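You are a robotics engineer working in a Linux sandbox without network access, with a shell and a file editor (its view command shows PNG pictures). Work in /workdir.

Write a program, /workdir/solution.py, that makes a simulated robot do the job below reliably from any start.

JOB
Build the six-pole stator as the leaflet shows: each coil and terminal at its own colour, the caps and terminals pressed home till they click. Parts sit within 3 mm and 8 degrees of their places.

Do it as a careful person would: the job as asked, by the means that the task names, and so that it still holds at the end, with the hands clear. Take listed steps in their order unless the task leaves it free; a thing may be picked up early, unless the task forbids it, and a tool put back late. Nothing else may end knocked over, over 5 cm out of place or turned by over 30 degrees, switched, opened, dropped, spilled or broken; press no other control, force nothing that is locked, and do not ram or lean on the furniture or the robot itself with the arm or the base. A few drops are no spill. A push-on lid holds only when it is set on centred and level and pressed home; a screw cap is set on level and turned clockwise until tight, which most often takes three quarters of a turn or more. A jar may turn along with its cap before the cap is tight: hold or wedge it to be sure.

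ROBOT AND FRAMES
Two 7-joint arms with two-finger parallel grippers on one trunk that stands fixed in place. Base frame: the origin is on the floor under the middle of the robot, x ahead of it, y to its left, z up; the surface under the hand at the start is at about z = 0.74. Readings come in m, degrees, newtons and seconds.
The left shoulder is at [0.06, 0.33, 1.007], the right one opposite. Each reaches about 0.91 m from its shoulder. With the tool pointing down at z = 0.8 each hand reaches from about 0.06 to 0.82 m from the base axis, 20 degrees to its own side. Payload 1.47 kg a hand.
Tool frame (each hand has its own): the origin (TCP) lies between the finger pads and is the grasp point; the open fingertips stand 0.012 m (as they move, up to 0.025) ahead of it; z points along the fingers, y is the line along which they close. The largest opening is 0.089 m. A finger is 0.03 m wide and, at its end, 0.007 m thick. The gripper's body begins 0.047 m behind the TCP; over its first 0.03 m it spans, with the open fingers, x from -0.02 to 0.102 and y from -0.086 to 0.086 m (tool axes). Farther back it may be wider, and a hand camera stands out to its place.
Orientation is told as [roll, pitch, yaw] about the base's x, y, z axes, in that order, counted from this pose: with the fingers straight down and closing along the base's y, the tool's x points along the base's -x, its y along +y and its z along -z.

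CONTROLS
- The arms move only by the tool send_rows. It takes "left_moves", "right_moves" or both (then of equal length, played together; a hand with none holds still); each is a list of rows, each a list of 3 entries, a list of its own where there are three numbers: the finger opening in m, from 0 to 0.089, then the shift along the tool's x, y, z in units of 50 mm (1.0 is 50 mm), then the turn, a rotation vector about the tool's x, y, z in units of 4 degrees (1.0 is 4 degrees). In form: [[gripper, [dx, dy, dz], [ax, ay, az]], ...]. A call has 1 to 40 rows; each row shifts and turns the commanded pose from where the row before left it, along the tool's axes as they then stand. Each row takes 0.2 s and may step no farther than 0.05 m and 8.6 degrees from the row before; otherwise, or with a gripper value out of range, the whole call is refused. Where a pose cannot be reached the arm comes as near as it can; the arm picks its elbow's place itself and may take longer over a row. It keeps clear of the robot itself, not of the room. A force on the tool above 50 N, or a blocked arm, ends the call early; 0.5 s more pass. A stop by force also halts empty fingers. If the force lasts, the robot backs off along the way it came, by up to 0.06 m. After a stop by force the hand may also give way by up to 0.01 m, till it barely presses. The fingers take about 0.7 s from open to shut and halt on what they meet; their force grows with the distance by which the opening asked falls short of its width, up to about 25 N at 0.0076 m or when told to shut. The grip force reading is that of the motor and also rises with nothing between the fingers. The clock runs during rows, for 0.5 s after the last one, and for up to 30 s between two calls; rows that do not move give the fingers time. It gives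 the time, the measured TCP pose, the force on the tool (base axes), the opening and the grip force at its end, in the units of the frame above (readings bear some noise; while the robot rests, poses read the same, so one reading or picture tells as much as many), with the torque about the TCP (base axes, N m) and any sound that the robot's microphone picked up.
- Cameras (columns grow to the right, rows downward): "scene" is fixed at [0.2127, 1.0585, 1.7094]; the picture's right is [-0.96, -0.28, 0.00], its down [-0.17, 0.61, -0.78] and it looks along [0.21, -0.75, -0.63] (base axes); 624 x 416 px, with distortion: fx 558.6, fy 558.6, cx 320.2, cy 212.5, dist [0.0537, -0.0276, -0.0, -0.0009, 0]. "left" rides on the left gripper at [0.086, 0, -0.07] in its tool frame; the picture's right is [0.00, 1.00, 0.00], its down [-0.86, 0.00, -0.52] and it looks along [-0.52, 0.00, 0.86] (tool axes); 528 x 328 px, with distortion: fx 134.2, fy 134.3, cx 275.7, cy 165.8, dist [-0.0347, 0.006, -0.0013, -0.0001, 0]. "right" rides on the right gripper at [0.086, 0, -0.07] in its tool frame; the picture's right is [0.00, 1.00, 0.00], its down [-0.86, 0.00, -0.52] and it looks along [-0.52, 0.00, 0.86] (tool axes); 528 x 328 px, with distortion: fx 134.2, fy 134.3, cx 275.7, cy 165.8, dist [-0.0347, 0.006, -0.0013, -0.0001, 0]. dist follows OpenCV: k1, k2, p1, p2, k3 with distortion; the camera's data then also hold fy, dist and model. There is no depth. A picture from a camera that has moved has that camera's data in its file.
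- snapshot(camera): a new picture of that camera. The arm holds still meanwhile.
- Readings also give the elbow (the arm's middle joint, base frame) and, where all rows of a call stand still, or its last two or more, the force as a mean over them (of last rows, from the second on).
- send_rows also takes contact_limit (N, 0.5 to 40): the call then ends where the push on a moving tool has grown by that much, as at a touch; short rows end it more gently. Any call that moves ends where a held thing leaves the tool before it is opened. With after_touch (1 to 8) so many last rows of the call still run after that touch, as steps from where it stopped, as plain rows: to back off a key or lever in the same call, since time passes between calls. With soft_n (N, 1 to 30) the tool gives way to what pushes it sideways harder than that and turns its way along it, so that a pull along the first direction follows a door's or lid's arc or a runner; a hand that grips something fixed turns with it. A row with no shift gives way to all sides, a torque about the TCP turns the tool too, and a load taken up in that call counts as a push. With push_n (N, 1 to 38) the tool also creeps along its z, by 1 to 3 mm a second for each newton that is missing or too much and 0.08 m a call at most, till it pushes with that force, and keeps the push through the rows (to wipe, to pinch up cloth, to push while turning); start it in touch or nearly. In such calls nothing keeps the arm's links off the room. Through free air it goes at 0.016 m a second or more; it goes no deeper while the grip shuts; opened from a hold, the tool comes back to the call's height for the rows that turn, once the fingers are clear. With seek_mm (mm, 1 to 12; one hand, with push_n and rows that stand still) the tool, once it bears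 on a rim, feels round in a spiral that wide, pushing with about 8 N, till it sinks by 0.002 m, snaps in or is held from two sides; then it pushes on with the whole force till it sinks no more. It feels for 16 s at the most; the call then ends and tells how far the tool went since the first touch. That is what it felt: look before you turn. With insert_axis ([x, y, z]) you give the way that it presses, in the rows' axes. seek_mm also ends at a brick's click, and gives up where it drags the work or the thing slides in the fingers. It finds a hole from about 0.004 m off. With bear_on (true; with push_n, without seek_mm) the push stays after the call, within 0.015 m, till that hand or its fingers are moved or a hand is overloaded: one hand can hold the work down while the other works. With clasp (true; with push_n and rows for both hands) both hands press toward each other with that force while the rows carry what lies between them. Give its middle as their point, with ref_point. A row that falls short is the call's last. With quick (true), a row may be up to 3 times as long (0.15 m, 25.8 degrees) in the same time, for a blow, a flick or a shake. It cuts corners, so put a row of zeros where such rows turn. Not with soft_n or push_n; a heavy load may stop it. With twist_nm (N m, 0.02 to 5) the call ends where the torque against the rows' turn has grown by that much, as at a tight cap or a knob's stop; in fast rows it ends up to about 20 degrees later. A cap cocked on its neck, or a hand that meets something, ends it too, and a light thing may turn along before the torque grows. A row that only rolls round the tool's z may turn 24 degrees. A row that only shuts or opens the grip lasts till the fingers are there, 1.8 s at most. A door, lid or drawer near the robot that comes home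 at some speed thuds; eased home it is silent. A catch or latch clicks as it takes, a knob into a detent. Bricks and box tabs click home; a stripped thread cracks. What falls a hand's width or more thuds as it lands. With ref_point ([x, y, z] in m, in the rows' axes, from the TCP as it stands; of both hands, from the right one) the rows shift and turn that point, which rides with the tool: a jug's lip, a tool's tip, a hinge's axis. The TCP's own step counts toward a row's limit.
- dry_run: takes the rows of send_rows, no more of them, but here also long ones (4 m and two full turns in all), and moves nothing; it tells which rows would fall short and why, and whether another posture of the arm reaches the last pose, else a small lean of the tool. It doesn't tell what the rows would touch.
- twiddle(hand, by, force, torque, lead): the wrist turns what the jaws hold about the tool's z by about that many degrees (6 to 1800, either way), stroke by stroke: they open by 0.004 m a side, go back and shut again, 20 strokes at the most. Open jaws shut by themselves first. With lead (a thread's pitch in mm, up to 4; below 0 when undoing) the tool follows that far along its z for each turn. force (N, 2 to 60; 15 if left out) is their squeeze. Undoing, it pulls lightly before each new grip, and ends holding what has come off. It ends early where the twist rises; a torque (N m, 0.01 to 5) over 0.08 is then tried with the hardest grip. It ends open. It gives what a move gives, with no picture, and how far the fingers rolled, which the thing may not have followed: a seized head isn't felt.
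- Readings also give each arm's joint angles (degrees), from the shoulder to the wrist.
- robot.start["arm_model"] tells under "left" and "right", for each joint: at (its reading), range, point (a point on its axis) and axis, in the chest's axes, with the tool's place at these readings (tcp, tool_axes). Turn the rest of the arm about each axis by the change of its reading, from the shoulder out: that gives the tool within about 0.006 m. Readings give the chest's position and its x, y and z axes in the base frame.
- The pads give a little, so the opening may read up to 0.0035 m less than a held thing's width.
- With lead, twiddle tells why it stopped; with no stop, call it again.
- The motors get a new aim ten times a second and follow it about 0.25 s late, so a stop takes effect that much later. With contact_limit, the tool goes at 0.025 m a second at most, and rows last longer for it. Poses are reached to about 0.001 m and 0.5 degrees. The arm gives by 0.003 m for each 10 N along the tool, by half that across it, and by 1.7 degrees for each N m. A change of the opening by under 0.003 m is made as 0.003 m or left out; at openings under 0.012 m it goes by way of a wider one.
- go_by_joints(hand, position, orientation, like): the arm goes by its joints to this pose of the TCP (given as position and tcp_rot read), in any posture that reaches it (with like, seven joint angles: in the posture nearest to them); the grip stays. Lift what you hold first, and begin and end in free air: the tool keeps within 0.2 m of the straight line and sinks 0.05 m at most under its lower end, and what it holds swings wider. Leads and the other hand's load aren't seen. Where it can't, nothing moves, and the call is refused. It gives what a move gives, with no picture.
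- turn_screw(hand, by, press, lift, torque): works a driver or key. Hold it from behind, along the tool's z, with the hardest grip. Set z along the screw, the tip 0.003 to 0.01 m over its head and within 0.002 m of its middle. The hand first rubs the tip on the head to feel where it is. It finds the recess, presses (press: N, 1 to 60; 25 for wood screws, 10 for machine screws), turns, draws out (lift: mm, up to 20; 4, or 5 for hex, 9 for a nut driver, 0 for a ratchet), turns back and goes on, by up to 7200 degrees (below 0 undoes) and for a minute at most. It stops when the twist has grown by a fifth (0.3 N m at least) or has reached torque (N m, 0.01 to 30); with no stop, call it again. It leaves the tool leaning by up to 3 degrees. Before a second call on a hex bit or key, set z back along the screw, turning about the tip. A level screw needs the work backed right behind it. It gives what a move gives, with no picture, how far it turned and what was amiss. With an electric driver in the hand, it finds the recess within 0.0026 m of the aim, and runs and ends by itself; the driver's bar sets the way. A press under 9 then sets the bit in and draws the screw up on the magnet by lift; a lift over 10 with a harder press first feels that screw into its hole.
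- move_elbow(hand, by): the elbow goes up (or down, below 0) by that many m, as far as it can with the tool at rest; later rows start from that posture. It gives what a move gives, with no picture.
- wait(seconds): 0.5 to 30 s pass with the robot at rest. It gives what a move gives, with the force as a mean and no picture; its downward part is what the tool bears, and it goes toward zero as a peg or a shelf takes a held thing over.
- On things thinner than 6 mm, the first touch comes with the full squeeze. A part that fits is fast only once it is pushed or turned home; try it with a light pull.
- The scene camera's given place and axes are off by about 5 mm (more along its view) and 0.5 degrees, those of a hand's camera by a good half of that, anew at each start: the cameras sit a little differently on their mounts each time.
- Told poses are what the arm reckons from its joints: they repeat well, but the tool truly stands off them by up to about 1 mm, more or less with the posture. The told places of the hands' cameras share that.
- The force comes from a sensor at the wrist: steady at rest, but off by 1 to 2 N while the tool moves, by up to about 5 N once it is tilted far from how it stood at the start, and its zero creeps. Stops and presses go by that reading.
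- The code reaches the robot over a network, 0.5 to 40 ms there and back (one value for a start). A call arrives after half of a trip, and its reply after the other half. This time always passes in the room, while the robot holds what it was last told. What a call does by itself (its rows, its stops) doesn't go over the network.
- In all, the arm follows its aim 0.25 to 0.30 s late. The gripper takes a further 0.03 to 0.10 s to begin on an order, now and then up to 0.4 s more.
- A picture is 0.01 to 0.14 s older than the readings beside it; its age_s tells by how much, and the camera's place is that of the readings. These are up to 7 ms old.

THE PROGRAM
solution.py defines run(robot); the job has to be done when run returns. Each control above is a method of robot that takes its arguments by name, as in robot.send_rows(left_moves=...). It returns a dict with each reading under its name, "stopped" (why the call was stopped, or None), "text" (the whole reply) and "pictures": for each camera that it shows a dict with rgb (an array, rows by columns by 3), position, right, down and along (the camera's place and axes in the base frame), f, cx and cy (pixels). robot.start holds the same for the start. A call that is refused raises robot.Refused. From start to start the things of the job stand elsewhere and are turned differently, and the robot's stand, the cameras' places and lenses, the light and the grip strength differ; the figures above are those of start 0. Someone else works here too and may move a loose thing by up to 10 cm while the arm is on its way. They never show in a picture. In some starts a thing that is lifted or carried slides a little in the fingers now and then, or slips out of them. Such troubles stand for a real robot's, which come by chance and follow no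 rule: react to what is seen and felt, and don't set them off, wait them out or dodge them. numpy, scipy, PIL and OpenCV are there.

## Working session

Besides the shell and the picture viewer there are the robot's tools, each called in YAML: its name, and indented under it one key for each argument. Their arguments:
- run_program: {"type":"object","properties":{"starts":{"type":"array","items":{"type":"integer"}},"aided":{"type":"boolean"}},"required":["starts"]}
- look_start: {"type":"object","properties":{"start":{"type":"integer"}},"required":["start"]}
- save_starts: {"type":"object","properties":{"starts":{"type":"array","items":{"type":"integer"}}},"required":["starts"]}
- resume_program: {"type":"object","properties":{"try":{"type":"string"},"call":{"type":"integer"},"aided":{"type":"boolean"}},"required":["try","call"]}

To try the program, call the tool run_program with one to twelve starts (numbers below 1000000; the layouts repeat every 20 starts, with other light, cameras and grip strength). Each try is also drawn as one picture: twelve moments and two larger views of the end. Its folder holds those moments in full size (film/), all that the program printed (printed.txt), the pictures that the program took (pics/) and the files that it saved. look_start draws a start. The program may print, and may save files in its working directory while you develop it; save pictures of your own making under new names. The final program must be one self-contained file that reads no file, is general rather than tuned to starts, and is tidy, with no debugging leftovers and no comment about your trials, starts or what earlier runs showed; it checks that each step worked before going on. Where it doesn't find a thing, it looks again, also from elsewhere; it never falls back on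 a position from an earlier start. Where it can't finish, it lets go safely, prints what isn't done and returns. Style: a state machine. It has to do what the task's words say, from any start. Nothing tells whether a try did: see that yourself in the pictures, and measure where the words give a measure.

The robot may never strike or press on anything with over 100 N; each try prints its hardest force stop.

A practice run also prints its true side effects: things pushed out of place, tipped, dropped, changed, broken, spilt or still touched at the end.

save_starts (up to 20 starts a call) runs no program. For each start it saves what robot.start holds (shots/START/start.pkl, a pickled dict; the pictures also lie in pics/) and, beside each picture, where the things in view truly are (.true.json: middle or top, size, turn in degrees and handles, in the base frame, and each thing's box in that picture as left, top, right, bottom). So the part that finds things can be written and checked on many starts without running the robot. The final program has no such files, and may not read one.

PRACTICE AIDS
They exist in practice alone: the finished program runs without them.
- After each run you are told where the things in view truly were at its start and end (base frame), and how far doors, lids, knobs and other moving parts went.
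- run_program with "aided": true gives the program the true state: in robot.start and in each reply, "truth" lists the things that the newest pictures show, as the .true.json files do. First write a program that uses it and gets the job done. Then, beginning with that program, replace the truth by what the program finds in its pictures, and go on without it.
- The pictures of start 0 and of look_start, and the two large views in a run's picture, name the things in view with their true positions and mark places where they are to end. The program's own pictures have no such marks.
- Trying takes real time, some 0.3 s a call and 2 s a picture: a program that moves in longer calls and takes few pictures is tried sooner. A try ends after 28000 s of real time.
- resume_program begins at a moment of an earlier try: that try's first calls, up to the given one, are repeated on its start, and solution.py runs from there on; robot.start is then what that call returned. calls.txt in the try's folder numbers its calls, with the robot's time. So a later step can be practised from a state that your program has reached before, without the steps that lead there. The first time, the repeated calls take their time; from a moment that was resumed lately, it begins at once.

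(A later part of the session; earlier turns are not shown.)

```bash
cd /workdir; ls; ls runs 2>/dev/null | tail -5; wc -l src/*; cat src/a_head.py src/b_arm.py
```

```text
dev
mk.sh
pics
runs
shots
solution.py
src
start0
016_start68
016_start70
016_start71
016_start79
mock
   94 src/a_head.py
  160 src/b_arm.py
  218 src/c_shapes.py
  251 src/d_sight.py
  163 src/e_find.py
  262 src/f_plan.py
  437 src/g_build.py
    4 src/z_run.py
 1589 total
"""Builds the six-pole stator: coils, wedges, ring, caps and terminals, in the leaflet's order."""
import contextlib
import functools
import itertools
from collections import Counter, namedtuple

import cv2
import numpy as np
from scipy import ndimage, spatial
from scipy.spatial.transform import Rotation

MM = 1e-3
UP = np.array([0.0, 0.0, 1.0])


# ------------------------------------------------------------------ poses (4 x 4 matrices)

def shift(x=0.0, y=0.0, z=0.0):
    pose = np.eye(4)
    pose[:3, 3] = x, y, z
    return pose


def spin(vector):
    """The turn by a rotation vector in radians."""
    pose = np.eye(4)
    pose[:3, :3] = cv2.Rodrigues(np.asarray(vector, float))[0]
    return pose


def turn(axis, degrees):
    return spin(np.eye(3)['xyz'.index(axis)] * np.radians(degrees))


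def rotvec(pose):
    return Rotation.from_matrix(pose[:3, :3]).as_rotvec()


def inverse(pose):
    back = np.eye(4)
    back[:3, :3] = pose[:3, :3].T
    back[:3, 3] = -pose[:3, :3].T @ pose[:3, 3]
    return back


def apply(pose, points):
    return np.asarray(points) @ pose[:3, :3].T + pose[:3, 3]


def raised(pose, by):
    return shift(z=by) @ pose


def at_height(pose, z):
    return raised(pose, z - pose[2, 3])


def heading(vector):
    return np.degrees(np.arctan2(vector[1], vector[0]))


def wrapped(degrees):
    return (degrees + 180) % 360 - 180


def apart(a, b):
    """Distance in m and angle in degrees between two poses."""
    return np.linalg.norm(a[:3, 3] - b[:3, 3]), np.degrees(np.linalg.norm(rotvec(inverse(a) @ b)))


def between(a, b, share):
    pose = a @ spin(rotvec(inverse(a) @ b) * share)
    pose[:3, 3] = a[:3, 3] + (b[:3, 3] - a[:3, 3]) * share
    return pose


def unrolled(pose, like):
    """The pose, turned about its own z to come as near as it can to the other one."""
    local = like[:3, :3].T @ pose[:3, :3]
    return pose @ turn('z', heading((local[0, 0] + local[1, 1], local[0, 1] - local[1, 0])))


DOWN = turn('y', 180)


def tool_pose(position, angles):
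    pose = shift(*position)
    pose[:3, :3] = Rotation.from_euler('xyz', angles, degrees=True).as_matrix()
    return pose @ DOWN


def tool_angles(pose):
    return Rotation.from_matrix((pose @ DOWN)[:3, :3]).as_euler('xyz', degrees=True)


# ------------------------------------------------------------------ the arms

OPEN = 0.089
TABLE = 0.74
FINGER_REACH = ([0.0, 0.012, 0.02, 0.03, 0.04, 0.06, 0.089], [0.0248, 0.0255, 0.0257, 0.0254, 0.0246, 0.0216, 0.0126])


def tip_ahead(opening):
    """How far the fingertips stand ahead of the TCP at this opening."""
    return float(np.interp(opening, *FINGER_REACH))


def wrist_of(tool):
    return tool[:3, 3] - 0.247 * tool[:3, 2]


class Chain:
    """The joints of one arm: tells which poses are in reach, and in which posture."""

    def __init__(self, start, side):
        model = start['arm_model'][side]
        chest = shift(*start['chest position'])
        chest[:3, :3] = np.array(start['chest axes']).T
        self.zero = np.radians(model['at'])
        self.axes = np.array(model['axis']) @ chest[:3, :3].T
        self.axes /= np.linalg.norm(self.axes, axis=1)[:, None]
        self.points = apply(chest, model['point'])
        self.limits = np.radians(model['range']) + np.radians([6, -6])
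        self.limits[3] = np.radians([28, model['range'][3][1] - 3])
        self.tool = tool_pose(start[side + '_position'], start[side + '_tcp_rot'])
        self.shoulder = self.points[0]
        self.outward = np.sign(self.shoulder[1])
        self.sense = np.sign(self.axes[0, 2])

    def forward(self, joints):
        """The tool's pose, and each joint's axis and a point on it."""
        pose, axes, points = np.eye(4), [], []
        for axis, point, angle in zip(self.axes, self.points, joints - self.zero):
            axes.append(pose[:3, :3] @ axis)
            points.append(pose[:3, :3] @ point + pose[:3, 3])
            step = spin(axis * angle)
            step[:3, 3] = point - step[:3, :3] @ point
            pose = pose @ step
        return pose @ self.tool, np.array(axes), np.array(points)

    def solve(self, goal, swivels=(0, 30, -30, 60, -60)):
        """Joint angles with the elbow high that reach the pose well within the limits, or None."""
        wrist = wrist_of(goal) - self.shoulder
        if np.linalg.norm(wrist) > 0.72:
            return None
        for swivel in swivels:
            joints = np.radians([self.sense * heading(wrist) - swivel, 15, swivel, 110, 0, 50, 0])
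            joints[6] = rotvec(inverse(self.forward(joints)[0]) @ goal)[2] * self.sense
            joints = self.follow(joints, goal, np.array([1, 1, 0.05, 1, 1, 1, 1]))
            if joints is None:
                return None
            joints[6] = np.radians(wrapped(np.degrees(joints[6])))
            if self.allows(joints):
                return joints
        return None

    def follow(self, joints, goal, weight=np.ones(7)):
        """The joint angles near the given ones that put the tool at the pose, or None."""
        for _ in range(30):
            pose, axes, points = self.forward(joints)
            error = np.r_[goal[:3, 3] - pose[:3, 3], 0.3 * pose[:3, :3] @ rotvec(inverse(pose) @ goal)]
            if np.linalg.norm(error) < 2e-4:
                return joints
            jacobian = np.c_[np.cross(axes, pose[:3, 3] - points), 0.3 * axes].T * weight
            step = weight * (jacobian.T @ np.linalg.solve(jacobian @ jacobian.T + 2e-4 * np.eye(6), error))
            joints = joints + step / max(1, np.abs(step).max() / 0.5)
        return None

    def allows(self, joints):
        return bool(np.all((joints > self.limits[:, 0]) & (joints < self.limits[:, 1])))


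class Arm:
    """One arm with its gripper. `aim` is the commanded pose, `pose` the measured one; `sounds` counts what is heard."""

    def __init__(self, robot, side, sounds):
        self.robot, self.side, self.sounds = robot, side, sounds
        self.chain = Chain(robot.start, side)
        self.opening = OPEN
        self.note(robot.start)
        self.aim = self.pose

    def note(self, reply):
        def reading(name):
            return reply[f'{self.side}_{name}']
        self.pose = tool_pose(reading('position'), reading('tcp_rot'))
        self.width = reading('width')
        self.joints = np.radians(reading('joint angles'))
        self.stopped = reply['stopped']
        heard = ' '.join(line for line in reply['text'].splitlines() if line.startswith('heard'))
        self.sounds.update(click=heard.count('snap') + heard.count('click'), pop=heard.count('pop'))

    def send(self, rows, **options):
        self.note(self.robot.send_rows(**{self.side + '_moves': rows}, **options))

    def rows_to(self, goal, stride, angle):
        distance, degrees = apart(self.aim, goal)
        count = int(np.ceil(max(distance / stride, degrees / angle) - 1e-6))
        poses = [between(self.aim, goal, i / max(count, 1)) for i in range(count + 1)]
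        steps = [inverse(a) @ b for a, b in zip(poses, poses[1:])]
        self.aim = goal
        return [[self.opening, (s[:3, 3] / 0.05).tolist(), (np.degrees(rotvec(s)) / 4).tolist()] for s in steps]

    def still(self, count):
        return [[self.opening, [0, 0, 0], [0, 0, 0]]] * count

    def move(self, *goals, stride=0.035, angle=7.5, rest=1, **options):
        """Goes through the poses in straight lines. Tells whether nothing stopped the arm."""
        rows = [row for goal in goals for row in self.rows_to(goal, stride, angle)] + self.still(rest)
        for first in range(0, len(rows), 40):
            self.send(rows[first:first + 40], **options)
            if self.stopped:
                self.aim = self.pose
                return False
        return True

    def feel(self, goal, limit, stride=0.002):
        """Goes straight to the pose, but stops at a touch. Tells whether it got there."""
        start = self.aim
        if self.move(goal, stride=stride, rest=0, contact_limit=limit):
            return True
        way = goal[:3, 3] - start[:3, 3]
        self.aim = between(start, goal, np.clip((self.pose[:3, 3] - start[:3, 3]) @ way / (way @ way), 0, 1))
        return False

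    def trim(self):
        """In free air: makes up for a commanded pose that has drifted from the one reckoned here."""
        distance, degrees = apart(self.aim, self.pose)
        if distance > 0.6 * MM or degrees > 0.4:
            goal, self.aim = self.aim, self.pose
            self.move(goal)

    def grip(self, opening):
        self.opening = float(opening)
        self.send(self.still(3))

    def short(self):
        """Whether the arm has fallen short of its aim."""
        distance, degrees = apart(self.aim, self.pose)
        return distance > 6 * MM or degrees > 3

    def wound_up(self):
        """Whether the arm has wound itself into an awkward posture."""
        joints = self.chain.solve(self.aim)
        return joints is not None and np.abs(self.joints - joints).max() > np.radians(45)

    def jump(self, goal):
        """Goes to the pose by the joints, in the elbow-up posture, if there is a way."""
        joints = self.chain.solve(goal)
        like = {} if joints is None else {'like': np.degrees(joints).tolist()}
        with contextlib.suppress(self.robot.Refused):
            self.note(self.robot.go_by_joints(hand=self.side, position=goal[:3, 3].tolist(),
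                                              orientation=tool_angles(goal).tolist(), **like))
        self.aim = self.pose
```

```bash
cd /workdir; cat src/f_plan.py
```

```text
# ------------------------------------------------------------------ planning

Step = namedtuple('Step', 'kind colour angle')
ORDER = ([[Step('coil', colour, angle) for angle in MARKS if MARKS[angle] == colour] for colour in ('yellow', 'green', 'red')]
         + [[Step('wedge', '', angle) for angle in range(0, 360, 60)], [Step('ring', '', 0)], [Step('cap', '', angle) for angle in STUDS]]
         + [[Step('terminal', colour, angle)] for angle, colour in SOCKETS.items()])

# In mm. A part's seat lies at `radius` and `height` on its `base`, and the hand needs `room` there. From `hover`
# above the seat the part is lowered to `mouth`, `wide` further outward, where the way in is widest. It then
# moves to `snug` outward and goes on down to `lowest`. It has gone in once it is less than `inside` above its seat.
Seat = namedtuple('Seat', 'base radius height room hover mouth wide snug lowest inside')
SEATS = {
    'coil': Seat('housing', 47.2, 6, -1, 53, 40, -2.3, 0.3, -2, 24),
    'wedge': Seat('housing', 53.1, 6, -2.5, 75, 51, 1.8, -0.6, 9.5, 33),
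    'ring': Seat('housing', 0, 75, 0, 24, 19, 0, 0, -2, 7),
    'cap': Seat('housing', 76, 84, 0, 15, 10, 0, 0, -2, 3.3),
    'terminal': Seat('ring', 52.9, 2, 2.5, 20, 15, 0, 0, -2, 7.5),
}

# The tool's pose in the part's frame, the width between the pads, and how unwelcome the grasp is.
Grasp = namedtuple('Grasp', 'tool width cost')
# One transfer: to the seat of `step`, or without a step to a place on the mat.
Move = namedtuple('Move', 'arm part grasp opening goal step cost')


def seat_pose(step, base):
    seat = SEATS[step.kind]
    return base.pose @ turn('z', step.angle) @ shift(seat.radius * MM, 0, seat.height * MM)


def lean_of(tool):
    return np.degrees(np.arccos(np.clip(-tool[2, 2], -1, 1)))


def pinches(point, azimuth, width, bite, leans=(), cost=0):
    """Grasps around a point (mm) that close across the part: from its top, and leaning by the given angles.

    The fingertips reach `bite` past the point. Leaning fingers may also take it with a corner of their pads.
    """
    holds = [(0, 0, bite)] + [(lean * s, aside, 4.2 if aside else bite) for lean in leans for s in (1, -1) for aside in (0, 10.8, -10.8)]
    frame = shift(*np.array(point) * MM) @ turn('z', azimuth)
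    return [Grasp(frame @ turn('y', lean) @ DOWN @ shift(aside * MM, 0, reach * MM - tip_ahead(width * MM)),
                  width * MM, cost + abs(lean) / 20 + 0.3 * bool(aside)) for lean, aside, reach in holds]


def end_pinches(length, azimuth):
    """Grasps that close along a lying round part, on its two ends. They come from the side at the azimuth."""
    frame = shift(z=length / 2 * MM) @ turn('z', azimuth) @ turn('y', 90) @ DOWN
    return [Grasp(frame @ turn('z', side) @ shift(aside * MM, 0, 4.6 * MM - tip_ahead(length * MM)), length * MM, 5 + abs(aside) / 20)
            for side in (90, -90) for aside in (0, 6, -6, 10.5, -10.5)]


def grasps_for(part):
    """The ways to take a part as it lies. Azimuth 180 puts the hand's camera on the part's +x side."""
    kind, upright = part.kind, is_upright(part.pose)
    level = heading(part.pose[2, :2])
    azimuths = range(0, 360, 30) if abs(part.pose[2, 2]) > 0.96 else (level, level + 180)
    if kind == 'ring':
        return [grasp for angle in (56, -56, 30, -30, 82, -82) for side in (90, -90)
                for grasp in pinches((*turned((50.7, 0), angle), 5), angle + side, 21, 4, (15,), abs(abs(angle) - 56) / 50)]
    if kind == 'cap':
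        across = [grasp for azimuth in azimuths for grasp in pinches((0, 0, 9), azimuth, 15, 5.5, (15, 30, 45, 60, 90, 120, 150, 180))]
        return across + end_pinches(15, level)
    if kind == 'terminal':
        across = [grasp for azimuth in azimuths for grasp in pinches((0, 0, 25), azimuth, 14, 9 if upright else 5, (15, 30, 45, 60, 90, 105, 120, 135))]
        return across + end_pinches(37, level)
    if not upright:
        grasps = []
        for azimuth in azimuths:
            across = turned(part.shape.points[np.abs(part.shape.points[:, 2] - 0.036) < 0.008, :2] / MM, -azimuth)[:, 1]
            middle = turned((0, (across.min() + across.max()) / 2), azimuth)
            grasps += pinches((*middle, 36), azimuth, np.ptp(across), 7, (30, 45, 60, 90))
        return grasps
    faces = {'coil': ((180, 20, 0), (0, 20, 0.6), (90, 16, 1.5), (270, 16, 1.5)),
             'wedge': ((180, 8, 0), (0, 8, 0.3), (90, 14, 1.5), (270, 14, 1.5))}[kind]
    point, bite = ((0, 0, 62), 6) if kind == 'coil' else ((1, 0, 61), 4)
    return [grasp for azimuth, width, cost in faces for grasp in pinches(point, azimuth, width, bite, (15, 30, 45), cost)]


def points_of(things):
    return np.concatenate([apply(thing.pose, thing.shape.points[::2]) for thing in things])


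def clearance(tool, opening, points):
    """How far the hand stays from the points."""
    local = apply(inverse(tool), points)
    local = local[(local[:, 2] < 0.035) & (np.abs(local[:, 0]) < 0.12) & (np.abs(local[:, 1]) < 0.1)]
    return hand_shape(round(opening / MM)).gap(local).min() if len(local) else 1.0


def backed(tool, by):
    return tool @ shift(z=-by)


class Planner:
    """Chooses arm, grasp and goal for a part, clear of the other things. `setbacks`: (arm, pose) that went wrong."""

    def __init__(self, arms, things, mat, working, setbacks):
        self.arms, self.things, self.mat, self.working, self.setbacks = arms, things, mat, working, setbacks
        self.leaflets = [thing for thing in things if thing.kind == 'leaflet']

    def one(self, kind):
        return next(thing for thing in self.things if thing.kind == kind)

    def off_leaflet(self, tool, corners, margin=0.012):
        return all(leaflet.shape.gap(apply(inverse(leaflet.pose) @ tool, corners)).min() > margin for leaflet in self.leaflets)

    def room(self, tool, opening, points):
        """The hand's clearance; below zero where it meets the table or the leaflet."""
        corners = hand_shape(round(opening / MM)).corners
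        if apply(tool, corners)[:, 2].min() < TABLE + MM or not self.off_leaflet(tool, corners):
            return -1.0
        return clearance(tool, opening, points)

    def strain(self, arm, tool):
        """How awkward it is for the arm to work at this pose and to rise from it; infinite if it can't."""
        chain, wrist = arm.chain, wrist_of(tool)
        if any(np.linalg.norm((wrist - other.chain.shoulder)[:2]) < (0.18 if other is arm else 0.3) for other in self.arms):
            return np.inf
        joints = chain.solve(tool)
        higher = [None] if joints is None else [chain.follow(joints, pose) for pose in (backed(tool, 0.04), raised(tool, 0.11))]
        if any(posture is None or not chain.allows(posture) for posture in higher):
            return np.inf
        stretch = max(0, 45 - np.degrees(min(posture[3] for posture in higher))) / 15
        crossing = 12 * max(0, -chain.outward * min(wrist[1], tool[1, 3], key=lambda y: chain.outward * y) - 0.1)
        failures = sum(failed is arm and all(np.less(apart(pose, tool), (0.015, 20))) for failed, pose in self.setbacks)
        return abs(np.degrees(joints[2])) / 30 + stretch + crossing + 2 * failures

    def taking(self, part, grasp, points):
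        """The opening to come down with and what the grasp costs for lack of room, or None."""
        tool = part.pose @ grasp.tool
        if clearance(grasp.tool, grasp.width + 2 * MM, part.shape.points) < 0:
            return None
        for play, cost in ((14 * MM, 0), (7 * MM, 0.7)):
            room = min(self.room(pose, grasp.width + play, points) for pose in (tool, backed(tool, 0.02), backed(tool, 0.04)))
            if room > 1.5 * MM:
                return grasp.width + play, cost + max(0, 6 - room / MM) / 3
        return None

    def best(self, part, goals, limit=np.inf):
        """The cheapest move of the part to one of the goals, given as (pose, step), or None."""
        points = points_of([thing for thing in self.things if thing is not part])
        options = []
        for grasp in grasps_for(part):
            lean = lean_of(part.pose @ grasp.tool)
            for goal, step in goals:
                if max(lean, lean_of(goal @ grasp.tool)) < 66 and not (step and grasp.cost > 0.7 and part.kind in ('coil', 'wedge')):
                    options.append((grasp.cost + (lean / 40) ** 2 + (lean_of(goal @ grasp.tool) / 40) ** 2, grasp, goal, step))
        takings, best = {}, None
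        for cost, grasp, goal, step in sorted(options, key=lambda option: option[0]):
            if cost >= limit - 0.05:
                break
            if id(grasp) not in takings:
                taking = self.taking(part, grasp, points)
                takings[id(grasp)] = taking, [(arm, self.strain(arm, part.pose @ grasp.tool)) for arm in self.arms if taking]
            taking, strains = takings[id(grasp)]
            strains = [(arm, cost + taking[1] + strain + 0.7 * (arm is not self.working)) for arm, strain in strains]
            strains = [(arm, strain) for arm, strain in strains if strain < limit - 0.05]
            tool = raised(goal, max(2, SEATS[part.kind].lowest) * MM if step else 0) @ grasp.tool
            room = self.room(tool, grasp.width + (4 if step else 10) * MM, points) / MM if strains else -np.inf
            if room > (SEATS[part.kind].room if step else 4):
                for arm, strain in strains:
                    total = strain + self.strain(arm, tool) + (max(0, 6 - room) / 2 if part.kind in ROUND else 0)
                    if total < limit:
                        best, limit = Move(arm, part, grasp, taking[0], goal, step, total), total
        return best

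    def seats_for(self, steps):
        azimuths = range(0, 360, 15 if steps[0].kind == 'terminal' else 30) if steps[0].kind in ROUND else (0,)
        return [(seat_pose(step, self.one(SEATS[step.kind].base)) @ turn('z', azimuth), step) for step in steps for azimuth in azimuths]

    def free_spots(self, part):
        """Places on the mat with much room around them, not far from the part and the housing."""
        points = points_of([thing for thing in self.things if thing is not part])[::3, :2]
        lows, highs = np.maximum(self.mat[0] + 0.07, (0.3, -0.5)), np.minimum(self.mat[1] - 0.07, (0.7, 0.5))
        grid = np.stack(np.meshgrid(*(np.arange(low, high, 0.02) for low, high in zip(lows, highs))), -1).reshape(-1, 2)
        room = spatial.cKDTree(points).query(grid)[0] - part.shape.radius
        far = sum(np.linalg.norm(grid - thing.centre[:2], axis=1) for thing in (part, self.one('housing')))
        far += 4 * np.maximum(0, np.min([np.linalg.norm(grid - arm.chain.shoulder[:2], axis=1) for arm in self.arms], axis=0) - 0.52)
        spots = []
        for i in np.argsort(0.08 * far - np.minimum(room, 0.06)):
            if room[i] > 0.008 and all(np.linalg.norm(grid[i] - spot) > 0.09 for spot in spots) and self.on_open_mat(grid[i]):
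                spots.append(grid[i])
        return spots[:8]

    def on_open_mat(self, spot):
        return self.off_leaflet(np.eye(4), np.array([[*spot, TABLE + MM]]), 0.05)

    def plan(self, parts, steps):
        """A move that seats one of the parts, or else one that sets a part down where it can be taken for that."""
        seats, best = self.seats_for(steps), None
        for part in sorted(parts, key=lambda part: np.linalg.norm(part.centre - self.one('housing').centre)):
            if is_square(part.pose):
                best = self.best(part, seats, best.cost - 0.5 if best else 12) or best
        for part in parts if best is None else []:
            best = best or self.staging(part, seats)
        return best

    def staging(self, part, seats):
        attitudes = [LYING if part.kind == 'terminal' else UPRIGHT] + ([LYING] if part.kind == 'cap' else [])
        for attitude in attitudes:
            rest = resting(part.shape, attitude)
            rest = shift(*-apply(rest, part.shape.centre)[:2]) @ rest
            if not is_upright(rest) and abs(part.pose[2, 2]) < 0.96:
                rest = rest @ turn('z', 180 - heading(part.pose[2, :2]))
            for spot in self.free_spots(part):
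                goals = [shift(*spot) @ turn('z', angle) @ rest for angle in range(0, 360, 30)]
                while goals and (move := self.best(part, [(goal, None) for goal in goals], 12)):
                    if Planner(self.arms, [t for t in self.things if t is not part], self.mat, move.arm, self.setbacks).best(
                            Thing(part.kind, part.colour, move.goal), seats, 9):
                        return move
                    goals = [goal for goal in goals if goal is not move.goal]
        return None

    def pressing(self, point):
        """The arm and the pose that put the shut fingertips on a point from above."""
        points, options = points_of(self.things), []
        for lean, azimuth in itertools.product((0, 12), range(0, 360, 30)):
            tool = shift(*point) @ turn('z', azimuth) @ turn('x', lean) @ DOWN @ shift(z=-tip_ahead(0))
            room = self.room(tool, 0, points[np.linalg.norm(points[:, :2] - point[:2], axis=1) > 9 * MM])
            options += [(lean / 4 + self.strain(arm, tool) + max(0, 3 - room / MM) / 2 + 3 * (arm is not self.working)
                         + apart(arm.aim, tool)[1] / 300, arm, tool) for arm in self.arms]
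        return min(options, key=lambda option: option[0])[1:]

    def within_reach(self, arm, tool):
        """The pose, drawn toward easy reach and away from the leaflet as far as need be."""
        corners = hand_shape(round(OPEN / MM)).corners
        home = arm.chain.shoulder[:2] * (1, 0.5) + (0.34, 0)
        for share in np.linspace(0, 1, 21):
            pose = shift(*(home - tool[:2, 3]) * share) @ tool
            if self.off_leaflet(pose, corners, 0.025) and arm.chain.solve(pose) is not None:
                return pose
        return pose

    def route(self, arm, goal, load=None):
        """Poses that lead the hand over all things to the goal. `load`: the corners of what it holds."""
        corners = hand_shape(round(arm.opening / MM)).corners
        corners = corners if load is None else np.r_[corners, load]
        joints = arm.chain.solve(goal)
        shares = np.linspace(0, 1, 13)
        turns = [between(arm.aim, goal, share) if joints is None or share in (0, 1)
                 else arm.chain.forward(arm.joints + (joints - arm.joints) * share)[0] for share in shares]
        tops = [np.zeros((0, 3))] + [apply(thing.pose, thing.shape.corners) for thing in self.things if thing.kind != 'leaflet']
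        tops = np.concatenate(tops)
        for pull in (0, 0.05, 0.1, 0.16, 0.24, 0.32):
            ends = [pose[:3, 3] - (min(pull, max(0, pose[0, 3] - 0.35)), 0, 0) for pose in (arm.aim, goal)]
            path = [arm.aim] + [shift(*ends[0] + (ends[1] - ends[0]) * share - pose[:3, 3]) @ pose
                                for share, pose in zip(shares, turns)] + [goal]
            height = max(self.safe_height(pose, corners, tops) for pose in path[1:-1])
            first, last = max(height, arm.aim[2, 3]), max(height, goal[2, 3])
            path = [at_height(pose, first + (last - first) * share) for pose, share in zip(path, [0, *shares, 1])]
            if all(self.off_leaflet(pose, corners, 0.01) for pose in path[1:-1]):
                break
        return path + [goal]

    @staticmethod
    def safe_height(tool, corners, tops):
        """The lowest height of the TCP at which the hand passes over everything near it."""
        near = tops[np.linalg.norm(tops[:, :2] - tool[:2, 3], axis=1) < 0.17, 2]
        return near.max(initial=TABLE + 0.02) + 0.016 + tool[2, 3] - apply(tool, corners)[:, 2].min()
```

```bash
cd /workdir; cat src/g_build.py src/z_run.py
```

```text
# ------------------------------------------------------------------ the job

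ON_TABLE = freedom([5, 5, 0.001], [0.001, 0.001, 20])
ASKEW = freedom([5, 5, 2.5], [4, 4, 20])
AS_SEEN_NOW = freedom([1.5, 1.5, 0.3], [0.01, 0.01, 0.3])
ALL_THINGS = [(kind, '') for kind in FIXTURES] + [(step.kind, step.colour) for steps in ORDER for step in steps]

# Where a hand looks from, beside the housing on its own side: ahead, outward, height, and its turn.
LOOKOUTS = ((0.1, 0.15, 0.97, 0), (0.12, 0.4, 0.97, 30), (-0.1, 0.42, 0.97, 50), (-0.02, 0.28, 0.95, 180),
            (0.0, 0.02, 0.9, 180), (0.0, 0.02, 0.9, 90), (-0.02, 0.0, 0.9, 0), (0.0, 0.0, 0.9, -90))

# Offsets in mm along and across the pads from where the pictures put a seat, in the order in which they are tried.
PECKS = sorted(itertools.product(np.arange(-3.3, 3.4, 1.1), np.arange(-1.6, 1.7, 0.8)),
               key=lambda offset: np.hypot(offset[0] + 0.2, 1.7 * offset[1]))[:19]
PRESS_FORCES = (12, 22, 30, 38)
MOST_TRIES = 12


def looking_down(x, y, z, yaw):
    return tool_pose([x, y, z], [0, 0, yaw])


class Builder:
    """The state machine. Each state is a method that returns the next one."""

    def __init__(self, robot):
        self.robot, self.sounds = robot, Counter()
        self.arms = [Arm(robot, side, self.sounds) for side in ('left', 'right')]
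        self.cameras = {arm: Camera(robot.start['pictures'][arm.side], arm.pose) for arm in self.arms}
        self.arm = None
        self.mat, self.things, self.lost = np.array(BENCH), [], []
        self.seated, self.unclicked, self.loosened = {}, set(), []
        self.move, self.origin, self.held = None, None, None
        self.tries, self.setbacks = Counter(), []

    def run(self):
        state = self.survey
        while state:
            state = state()

    # -------------------------------------------------------------- helpers

    @property
    def planner(self):
        return Planner(self.arms, self.things, self.mat, self.arm, self.setbacks)

    def one(self, kind):
        return next((thing for thing in self.things if thing.kind == kind), None)

    def others(self, *things):
        return [thing for thing in self.things if thing not in things]

    def loose_parts(self):
        return [thing for thing in self.others(*(move.part for move in self.seated.values())) if thing.kind not in FIXTURES]

    def missing(self):
        return list((Counter(ALL_THINGS) - Counter((thing.kind, thing.colour) for thing in self.things)).elements())

    def open_steps(self):
        """What is left of the leaflet's present step."""
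        return next(filter(None, ([step for step in steps if step not in self.seated] for steps in ORDER)), [])

    def may_try(self, what):
        """Counts one more try at the present step. Tells whether there have been few enough."""
        self.tries[what] += 1
        return self.tries[what] <= MOST_TRIES

    def forget(self, thing):
        self.things = self.others(thing)
        self.lost.append(thing)

    def holding(self):
        return -5 * MM < self.arm.width - self.move.grasp.width < 3 * MM

    def look(self):
        picture = self.robot.snapshot(camera=self.arm.side)['pictures'][self.arm.side]
        return View(self.cameras[self.arm], picture, self.arm.width)

    def travel(self, goal, load=None):
        """Takes the working hand over all things to the pose. Tells whether it got there."""
        arm = self.arm
        *way, goal = self.planner.route(arm, goal, load)
        if not arm.move(*way):
            return False
        if arm.short() or arm.wound_up():
            above, arm.aim = at_height(arm.aim, max(arm.aim[2, 3], TABLE + 0.2)), arm.pose
            if not arm.move(at_height(arm.aim, max(arm.aim[2, 3], above[2, 3]))):
                return False
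            arm.jump(above)
            if not all(np.less(apart(arm.pose, above), (0.01, 4))):
                return False
        if apart(arm.aim, goal)[0] > MM and not arm.feel(goal, 8, 0.005):
            return False
        arm.trim()
        return not arm.stopped

    def park(self):
        outward = self.arm.chain.outward
        self.travel(looking_down(0.32, 0.56 * outward, 1.04, 45 * outward))
        self.arm = None

    def use(self, arm):
        if self.arm not in (None, arm):
            self.park()
        self.arm = arm

    def look_from(self, x, y, z, yaw):
        self.arm.opening = OPEN
        self.travel(self.planner.within_reach(self.arm, looking_down(x, y, z, yaw)))
        return self.look()

    def add(self, views, fallen):
        """Looks for the missing things in the pictures."""
        found = find(views, self.missing(), self.things, self.mat, fallen)
        self.things += found
        for thing in found:
            best = sorted(views, key=lambda view: -view.rewards_of(thing.shape, thing.pose[None], 5)[1].sum())[:5]
            refine(best, thing, self.others(thing), self.play_of(thing))

    def play_of(self, thing):
        """How far a resting thing may be from its reckoned pose."""
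        if is_upright(thing.pose) and is_square(thing.pose):
            return ON_TABLE
        points = apply(thing.pose, thing.shape.points)
        propped = any(other.shape.gap(apply(inverse(other.pose), points)).min() < 0 for other in self.others(thing))
        return ON_TABLE if thing.kind in ROUND and is_square(thing.pose) and not propped else ASKEW

    def forget_moved(self, views):
        """Forgets the loose parts that the pictures no longer show in their places. Tells whether there were any."""
        gone = []
        for thing in self.loose_parts():
            near = [view for view in views if np.linalg.norm(view.pose[:3, 3] - thing.centre) < 0.33]
            for view in near:
                view.hide_behind(self.others(thing))
            merit, area = quality(near, thing) if near else (0, 0)
            if merit < 0 and area > 30:
                gone.append(thing)
                log('   gone', fmt(thing), merit, area)
        for thing in gone:
            self.forget(thing)
        return bool(gone)

    def seat_seen(self, view, part, step):
        """The pose of the part's seat as this picture shows it."""
        base = self.one(SEATS[part.kind].base)
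        reckoned = base.pose
        adjust([view], [(base, base.pose, AS_SEEN_NOW)], [*self.others(part), part])
        log('  base', (base.pose - reckoned)[:3, 3] * 1e3, fmt(base))
        seat, base.pose = seat_pose(step, base), reckoned
        return unrolled(seat, part.pose) if part.kind in ROUND else seat

    # -------------------------------------------------------------- states: getting to know the bench

    def survey(self):
        """Finds the housing, measures each camera's mount on it, and then finds all the other things."""
        left, right = self.arms
        self.use(right)
        views = [View(self.cameras[arm], self.robot.start['pictures'][arm.side], arm.width) for arm in self.arms]
        for arm in (left, right):
            self.use(arm)
            outward = arm.chain.outward
            own = [self.look_from(0.38, 0.13 * outward, 0.97, 5 * outward)]
            for x, y, yaw in ((0.46, 0, 0), (0.42, 0.3, -30), (0.42, -0.05, -40), (0.4, 0.1, 180)):
                if not (self.one('housing') and self.one('leaflet')):
                    own.append(self.look_from(x, y * outward, 1.0, yaw * outward))
                    wanted = [(kind, '') for kind in ('housing', 'leaflet') if not self.one(kind)]
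                    self.things += find(views + own, wanted, self.things, find_mat(views + own))
            housing = self.one('housing')
            if housing is None:
                return self.finish
            x, y = housing.pose[:2, 3]
            own += [self.look_from(x + ahead, y + aside * outward, z, yaw * outward) for ahead, aside, z, yaw in LOOKOUTS]
            housing.pose = climb(own, housing.shape, housing.pose, ON_TABLE, every=10)
            for reaches in ((6, 5, 4, 3, 2), (3, 2, 1.5, 1.2)):
                adjust(own, [(housing, housing.pose, ON_TABLE * 2)], reaches=reaches, mounts=True)
                refine(own, housing, [], ON_TABLE)
            views += own
        views = views[2:]
        self.mat = find_mat(views)
        self.things = [housing]
        self.add(views, False)
        return self.choose

    def search(self):
        """Looks for missing things from several sides: where they were last, and then all over the mat."""
        if not self.may_try('search'):
            return self.finish
        sought = {(thing.kind, thing.colour) for thing in self.lost + self.open_steps()}
        twist, (x, y) = 23 * (self.tries['search'] - 1), self.one('housing').pose[:2, 3]
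        rounds = [[(*thing.centre[:2], 0.92, twist + yaw) for yaw in (0, 90, 180, 270)] for thing in self.lost[-2:]]
        sides = [[(x + ahead, y + aside * outward, z, twist + yaw * outward) for ahead, aside, z, yaw in LOOKOUTS[:6]] for outward in (1, -1)]
        rounds += sorted(sides, key=lambda poses: abs(poses[0][1] - (rounds or sides)[0][0][1]))
        views = []
        for poses in rounds:
            distances = {arm: np.linalg.norm(arm.chain.shoulder[:2] - poses[1][:2]) for arm in self.arms}
            if distances.get(self.arm, 1) > 0.62:
                self.use(min(distances, key=distances.get))
            views += [self.look_from(*pose) for pose in poses]
            self.forget_moved(views)
            self.add(views, True)
            if sought.isdisjoint(self.missing()):
                break
        self.lost = []
        return self.choose

    # -------------------------------------------------------------- states: fetching a part

    def choose(self):
        """Plans the next move for the leaflet's next step."""
        steps = self.open_steps()
        if self.sounds['pop'] or not (steps or self.loosened):
            return self.inspect
        if self.loosened:
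            self.move, self.sounds['click'] = self.seated[self.loosened[0]], 0
            return self.press
        parts = [part for part in self.loose_parts() if (part.kind, part.colour) == (steps[0].kind, steps[0].colour)]
        self.move = self.planner.plan(parts, steps)
        if self.move is None:
            log('  NONE', [fmt(part) for part in parts])
            for part in parts:
                self.forget(part)
            return self.search
        if not self.may_try('move'):
            return self.finish
        self.use(self.move.arm)
        log('  plan', fmt(self.move.part), self.move.arm.side, self.move.step, 'cost', round(self.move.cost, 1), 'pick', tool_angles(self.move.part.pose @ self.move.grasp.tool), 'goal', self.move.goal[:3, 3] * 1e3, tool_angles(self.move.goal @ self.move.grasp.tool))
        return self.approach

    def approach(self):
        """Goes to the part, and checks on the way that it and its neighbours still are where they were."""
        arm, part, planned = self.arm, self.move.part, self.move.part.pose
        tool = planned @ self.move.grasp.tool
        arm.opening = self.move.opening
        if not self.travel(raised(backed(tool, 0.04), 0.055)):
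            self.setbacks.append((arm, tool))
            return self.choose
        views = [self.look()]
        if self.forget_moved(views):
            return self.search
        arm.feel(backed(tool, 0.04), 6, 0.005)
        views.append(self.look())
        share = refine(views, part, self.others(part), self.play_of(part))
        log('  seen', fmt(part), share, quality(views, part), np.array(apart(planned, part.pose)) * (1e3, 1))
        if share < 0.3 or quality(views, part)[0] < 0.2:
            self.forget(part)
            return self.search
        if part.kind in ROUND:
            part.pose = unrolled(part.pose, planned)
        return self.grasp if all(np.less(apart(planned, part.pose), (4 * MM, 7))) else self.choose

    def grasp(self):
        """Comes down on the part, shuts the fingers and measures how the part sits in them."""
        arm, part, grasp = self.arm, self.move.part, self.move.grasp
        tool = part.pose @ grasp.tool
        spare = max(0, TABLE + 5 * MM - apply(tool, hand_shape(round(grasp.width / MM)).corners)[:, 2].min())
        if arm.feel(raised(backed(tool, 0.025), spare), 6, 0.005):
            arm.trim()
            if arm.feel(raised(tool, spare), 5, 0.004):
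                arm.feel(tool, 2.5, 0.001)
                arm.grip(0)
        if arm.opening > 0 or not self.holding():
            self.setbacks.append((arm, tool))
            arm.grip(self.move.opening)
            arm.move(backed(arm.aim, 0.04), stride=0.01)
            self.forget(part)
            return self.search
        view = self.look()
        poses = [at_height(view.tool @ shift(y=y * MM) @ inverse(grasp.tool), part.pose[2, 3]) for y in (0, -1.5, 1.5)]
        share = best_fit([view], part, poses, shift(*part.centre), freedom([1.5, 1.5, 0.2], [0.5, 0.5, 2]), self.others(part))
        self.origin, self.held, self.things = part.pose, inverse(view.tool) @ part.pose, self.others(part)
        log('  held', share, quality([view], part), off_nominal(self))
        return self.carry

    def carry(self):
        """Lifts the part and takes it to just above its goal."""
        arm, move = self.arm, self.move
        tool = move.goal @ inverse(self.held)
        hover = raised(tool, SEATS[move.part.kind].hover * MM if move.step else 0.015)
        if arm.move(raised(arm.aim, 0.02), stride=0.008):
            self.travel(hover, apply(self.held, move.part.shape.corners))
        if not self.holding():
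            return self.dropped
        if all(np.less(apart(arm.pose, hover), (8 * MM, 4))):
            return self.align if move.step else self.set_down
        return self.set_down if move.goal is self.origin else self.put_back

    def dropped(self):
        """The part has left the fingers."""
        self.move.part.pose, self.held = self.arm.pose @ self.held, None
        self.forget(self.move.part)
        self.arm.move(raised(self.arm.aim, 0.03), stride=0.01)
        return self.search

    def put_back(self):
        """The part can't be fitted as it is held: it goes back to where it lay, to be taken anew."""
        self.setbacks.append((self.arm, self.move.goal @ self.move.grasp.tool))
        self.move = self.move._replace(goal=self.origin, step=None)
        return self.carry

    def set_down(self):
        """Lowers the part till it stands."""
        arm = self.arm
        height = (self.move.goal @ inverse(self.held))[2, 3]
        if arm.feel(at_height(arm.aim, height + 0.01), 4, 0.004):
            arm.feel(at_height(arm.aim, height - 1.5 * MM), 3, 0.0015)
        return self.release if self.holding() else self.dropped

    def release(self):
        """Opens the fingers and draws the hand back."""
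        arm, move, part = self.arm, self.move, self.move.part
        arm.grip(max(arm.width + (4.5 if move.step else 10) * MM, 0.0125))
        part.pose, self.held = arm.pose @ self.held, None
        if not move.step:
            part.pose = shift(*(part.centre - apply(move.goal, part.shape.centre))[:2]) @ move.goal
        self.things.append(part)
        arm.move(backed(arm.aim, 0.025), raised(backed(arm.aim, 0.04), 0.015), stride=0.01)
        return self.check if move.step else self.choose

    # -------------------------------------------------------------- states: fitting it

    def align(self):
        """Measures where the seat is. The ring, which may yield in the fingers, is measured in the same picture."""
        part, view = self.move.part, self.look()
        part.pose = view.tool @ self.held
        if part.kind == 'ring':
            pads = view.tool @ shift(z=0.02)
            poses = [pads @ shift(0, y * MM, z * MM) @ turn('z', yaw) @ inverse(pads) @ grip
                     for grip in (part.pose, view.tool @ inverse(self.move.grasp.tool))
                     for y, z, yaw in itertools.product((0, -2.7, 2.7), (-1, 3), (0, -3, 3))]
            share = best_fit([view], part, poses, pads, freedom([2, 1.5, 3], [2, 3, 3]), self.things)
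            self.held = inverse(view.tool) @ part.pose
            log('  tight', share, off_nominal(self))
            if share < 0.5:
                return self.put_back
        self.move = self.move._replace(goal=self.seat_seen(view, part, self.move.step))
        return self.insert

    def insert(self):
        """Lowers the part into its seat by feel, trying beside the seat if it is held up."""
        arm, kind, goal = self.arm, self.move.part.kind, self.move.goal
        seat, tool = SEATS[kind], goal @ inverse(self.held)
        across = unit(tool[:3, 1] * (1, 1, 0))
        ways, outward = np.c_[np.cross(UP, across), across] * MM, goal[:3, 0] * MM
        force, stride = (4 if kind == 'ring' else 7), (0.003 if kind in ('coil', 'wedge') else 0.0015)
        self.sounds['click'] = 0
        for offset in PECKS:
            wide, snug = (shift(*ways @ offset + outward * by) @ tool for by in (seat.wide, seat.snug))
            if arm.move(at_height(arm.aim, tool[2, 3] + seat.hover * MM), raised(wide, seat.hover * MM), stride=0.005):
                arm.trim()
                if arm.feel(raised(wide, seat.mouth * MM), 4, 0.003) and (seat.wide == seat.snug or arm.move(raised(snug, seat.mouth * MM))):
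                    arm.feel(raised(snug, seat.lowest * MM), force, stride)
            log('  peck', tuple(np.round(offset, 1).tolist()), (arm.pose - snug)[:3, 3] * 1e3)
            if not self.holding():
                return self.dropped
            if arm.pose[2, 3] - tool[2, 3] < seat.inside * MM or self.sounds['click']:
                return self.release
        return self.put_back

    def check(self):
        """Looks whether the part stands in its seat, and how deep."""
        part, step = self.move.part, self.move.step
        self.arm.grip(0.06)
        view = self.look()
        seat = self.seat_seen(view, part, step)
        share = best_fit([view], part, [seat, at_height(seat, part.pose[2, 3])], seat, freedom([0.5, 0.5, 3], [1, 1, 2]),
                         self.others(part), (4, 3, 2, 1.5, 1.2))
        proud = part.pose[2, 3] - seat[2, 3]
        log('  check', share, quality([view], part), (inverse(seat) @ part.pose)[:3, 3] * 1e3, np.degrees(rotvec(inverse(seat) @ part.pose)))
        if quality([view], part)[0] < 0:
            self.forget(part)
            return self.search
        if part.kind == 'ring':
            return self.note_seated if proud < 2.5 * MM else self.choose
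        self.move, part.pose = self.move._replace(goal=seat), raised(seat, max(0, proud))
        return self.press if part.kind in ROUND or proud > 3.5 * MM else self.note_seated

    def press(self):
        """Presses the part home with the shut fingertips; one that has a catch, harder and harder till it clicks."""
        move, part = self.move, self.move.part
        arm, tool = self.planner.pressing(apply(move.goal, (0, 0, part.shape.corners[:, 2].max())))
        self.use(arm)
        arm.opening = 0
        if self.travel(raised(tool, part.pose[2, 3] - move.goal[2, 3] + 0.012)):
            arm.feel(raised(tool, -0.003), 3, 0.0015)
            for force in PRESS_FORCES if part.kind in ROUND else PRESS_FORCES[:1]:
                arm.send(arm.still(10), push_n=force, soft_n=2)
                arm.aim = arm.pose
                log('  press', force, (arm.pose - tool)[:3, 3] * 1e3, self.sounds['click'])
                if self.sounds['click']:
                    break
            if part.kind in ROUND and not self.sounds['click'] and self.tries['press']:
                arm.move(raised(arm.aim, -0.05), stride=0.002, rest=0, soft_n=2, contact_limit=40)
                arm.aim = arm.pose
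                log('  press', 45, (arm.pose - tool)[:3, 3] * 1e3, self.sounds['click'])
        home = self.sounds['click'] or move.step in self.loosened if part.kind in ROUND else arm.pose[2, 3] - tool[2, 3] < 2 * MM
        arm.move(raised(arm.aim, 0.04), stride=0.005)
        arm.trim()
        self.tries['press'] += 1
        if not home and self.tries['press'] < 3:
            self.setbacks.append((arm, tool))
            return self.check
        if not home:
            self.unclicked.add(move.step)
        return self.note_seated

    def note_seated(self):
        move = self.move
        if move.part.kind != 'ring':
            move.part.pose = move.goal
        self.seated[move.step], self.tries, self.setbacks = move, Counter(), []
        self.loosened = [step for step in self.loosened if step != move.step]
        return self.choose

    # -------------------------------------------------------------- states: the end

    def inspect(self):
        """Looks the stator over from two sides. After a catch was heard to pop, all are pressed again."""
        x, y = self.one('housing').pose[:2, 3]
        views = [self.look_from(x, y, 0.92, yaw) for yaw in (-130, 130)]
        for step, move in list(self.seated.items()):
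            if step.kind in ROUND:
                for view in views:
                    view.hide_behind(self.others(move.part))
                log('  inspect', step, quality(views, move.part))
                if quality(views, move.part)[0] < 0.1:
                    self.forget(self.seated.pop(step).part)
        if self.sounds.pop('pop', 0):
            self.loosened = [step for step in self.seated if step.kind in ROUND]
        return self.search if self.lost else self.choose if self.open_steps() or self.loosened else self.finish

    def finish(self):
        if self.arm:
            self.park()
        left = [step for steps in ORDER for step in steps if step not in self.seated or step in self.unclicked]
        print('Not done: ' + ', '.join(f'{step.colour} {step.kind} at {step.angle} degrees'.strip() for step in left) if left else 'Done.')


def run(robot):
    Builder(robot).run()
```

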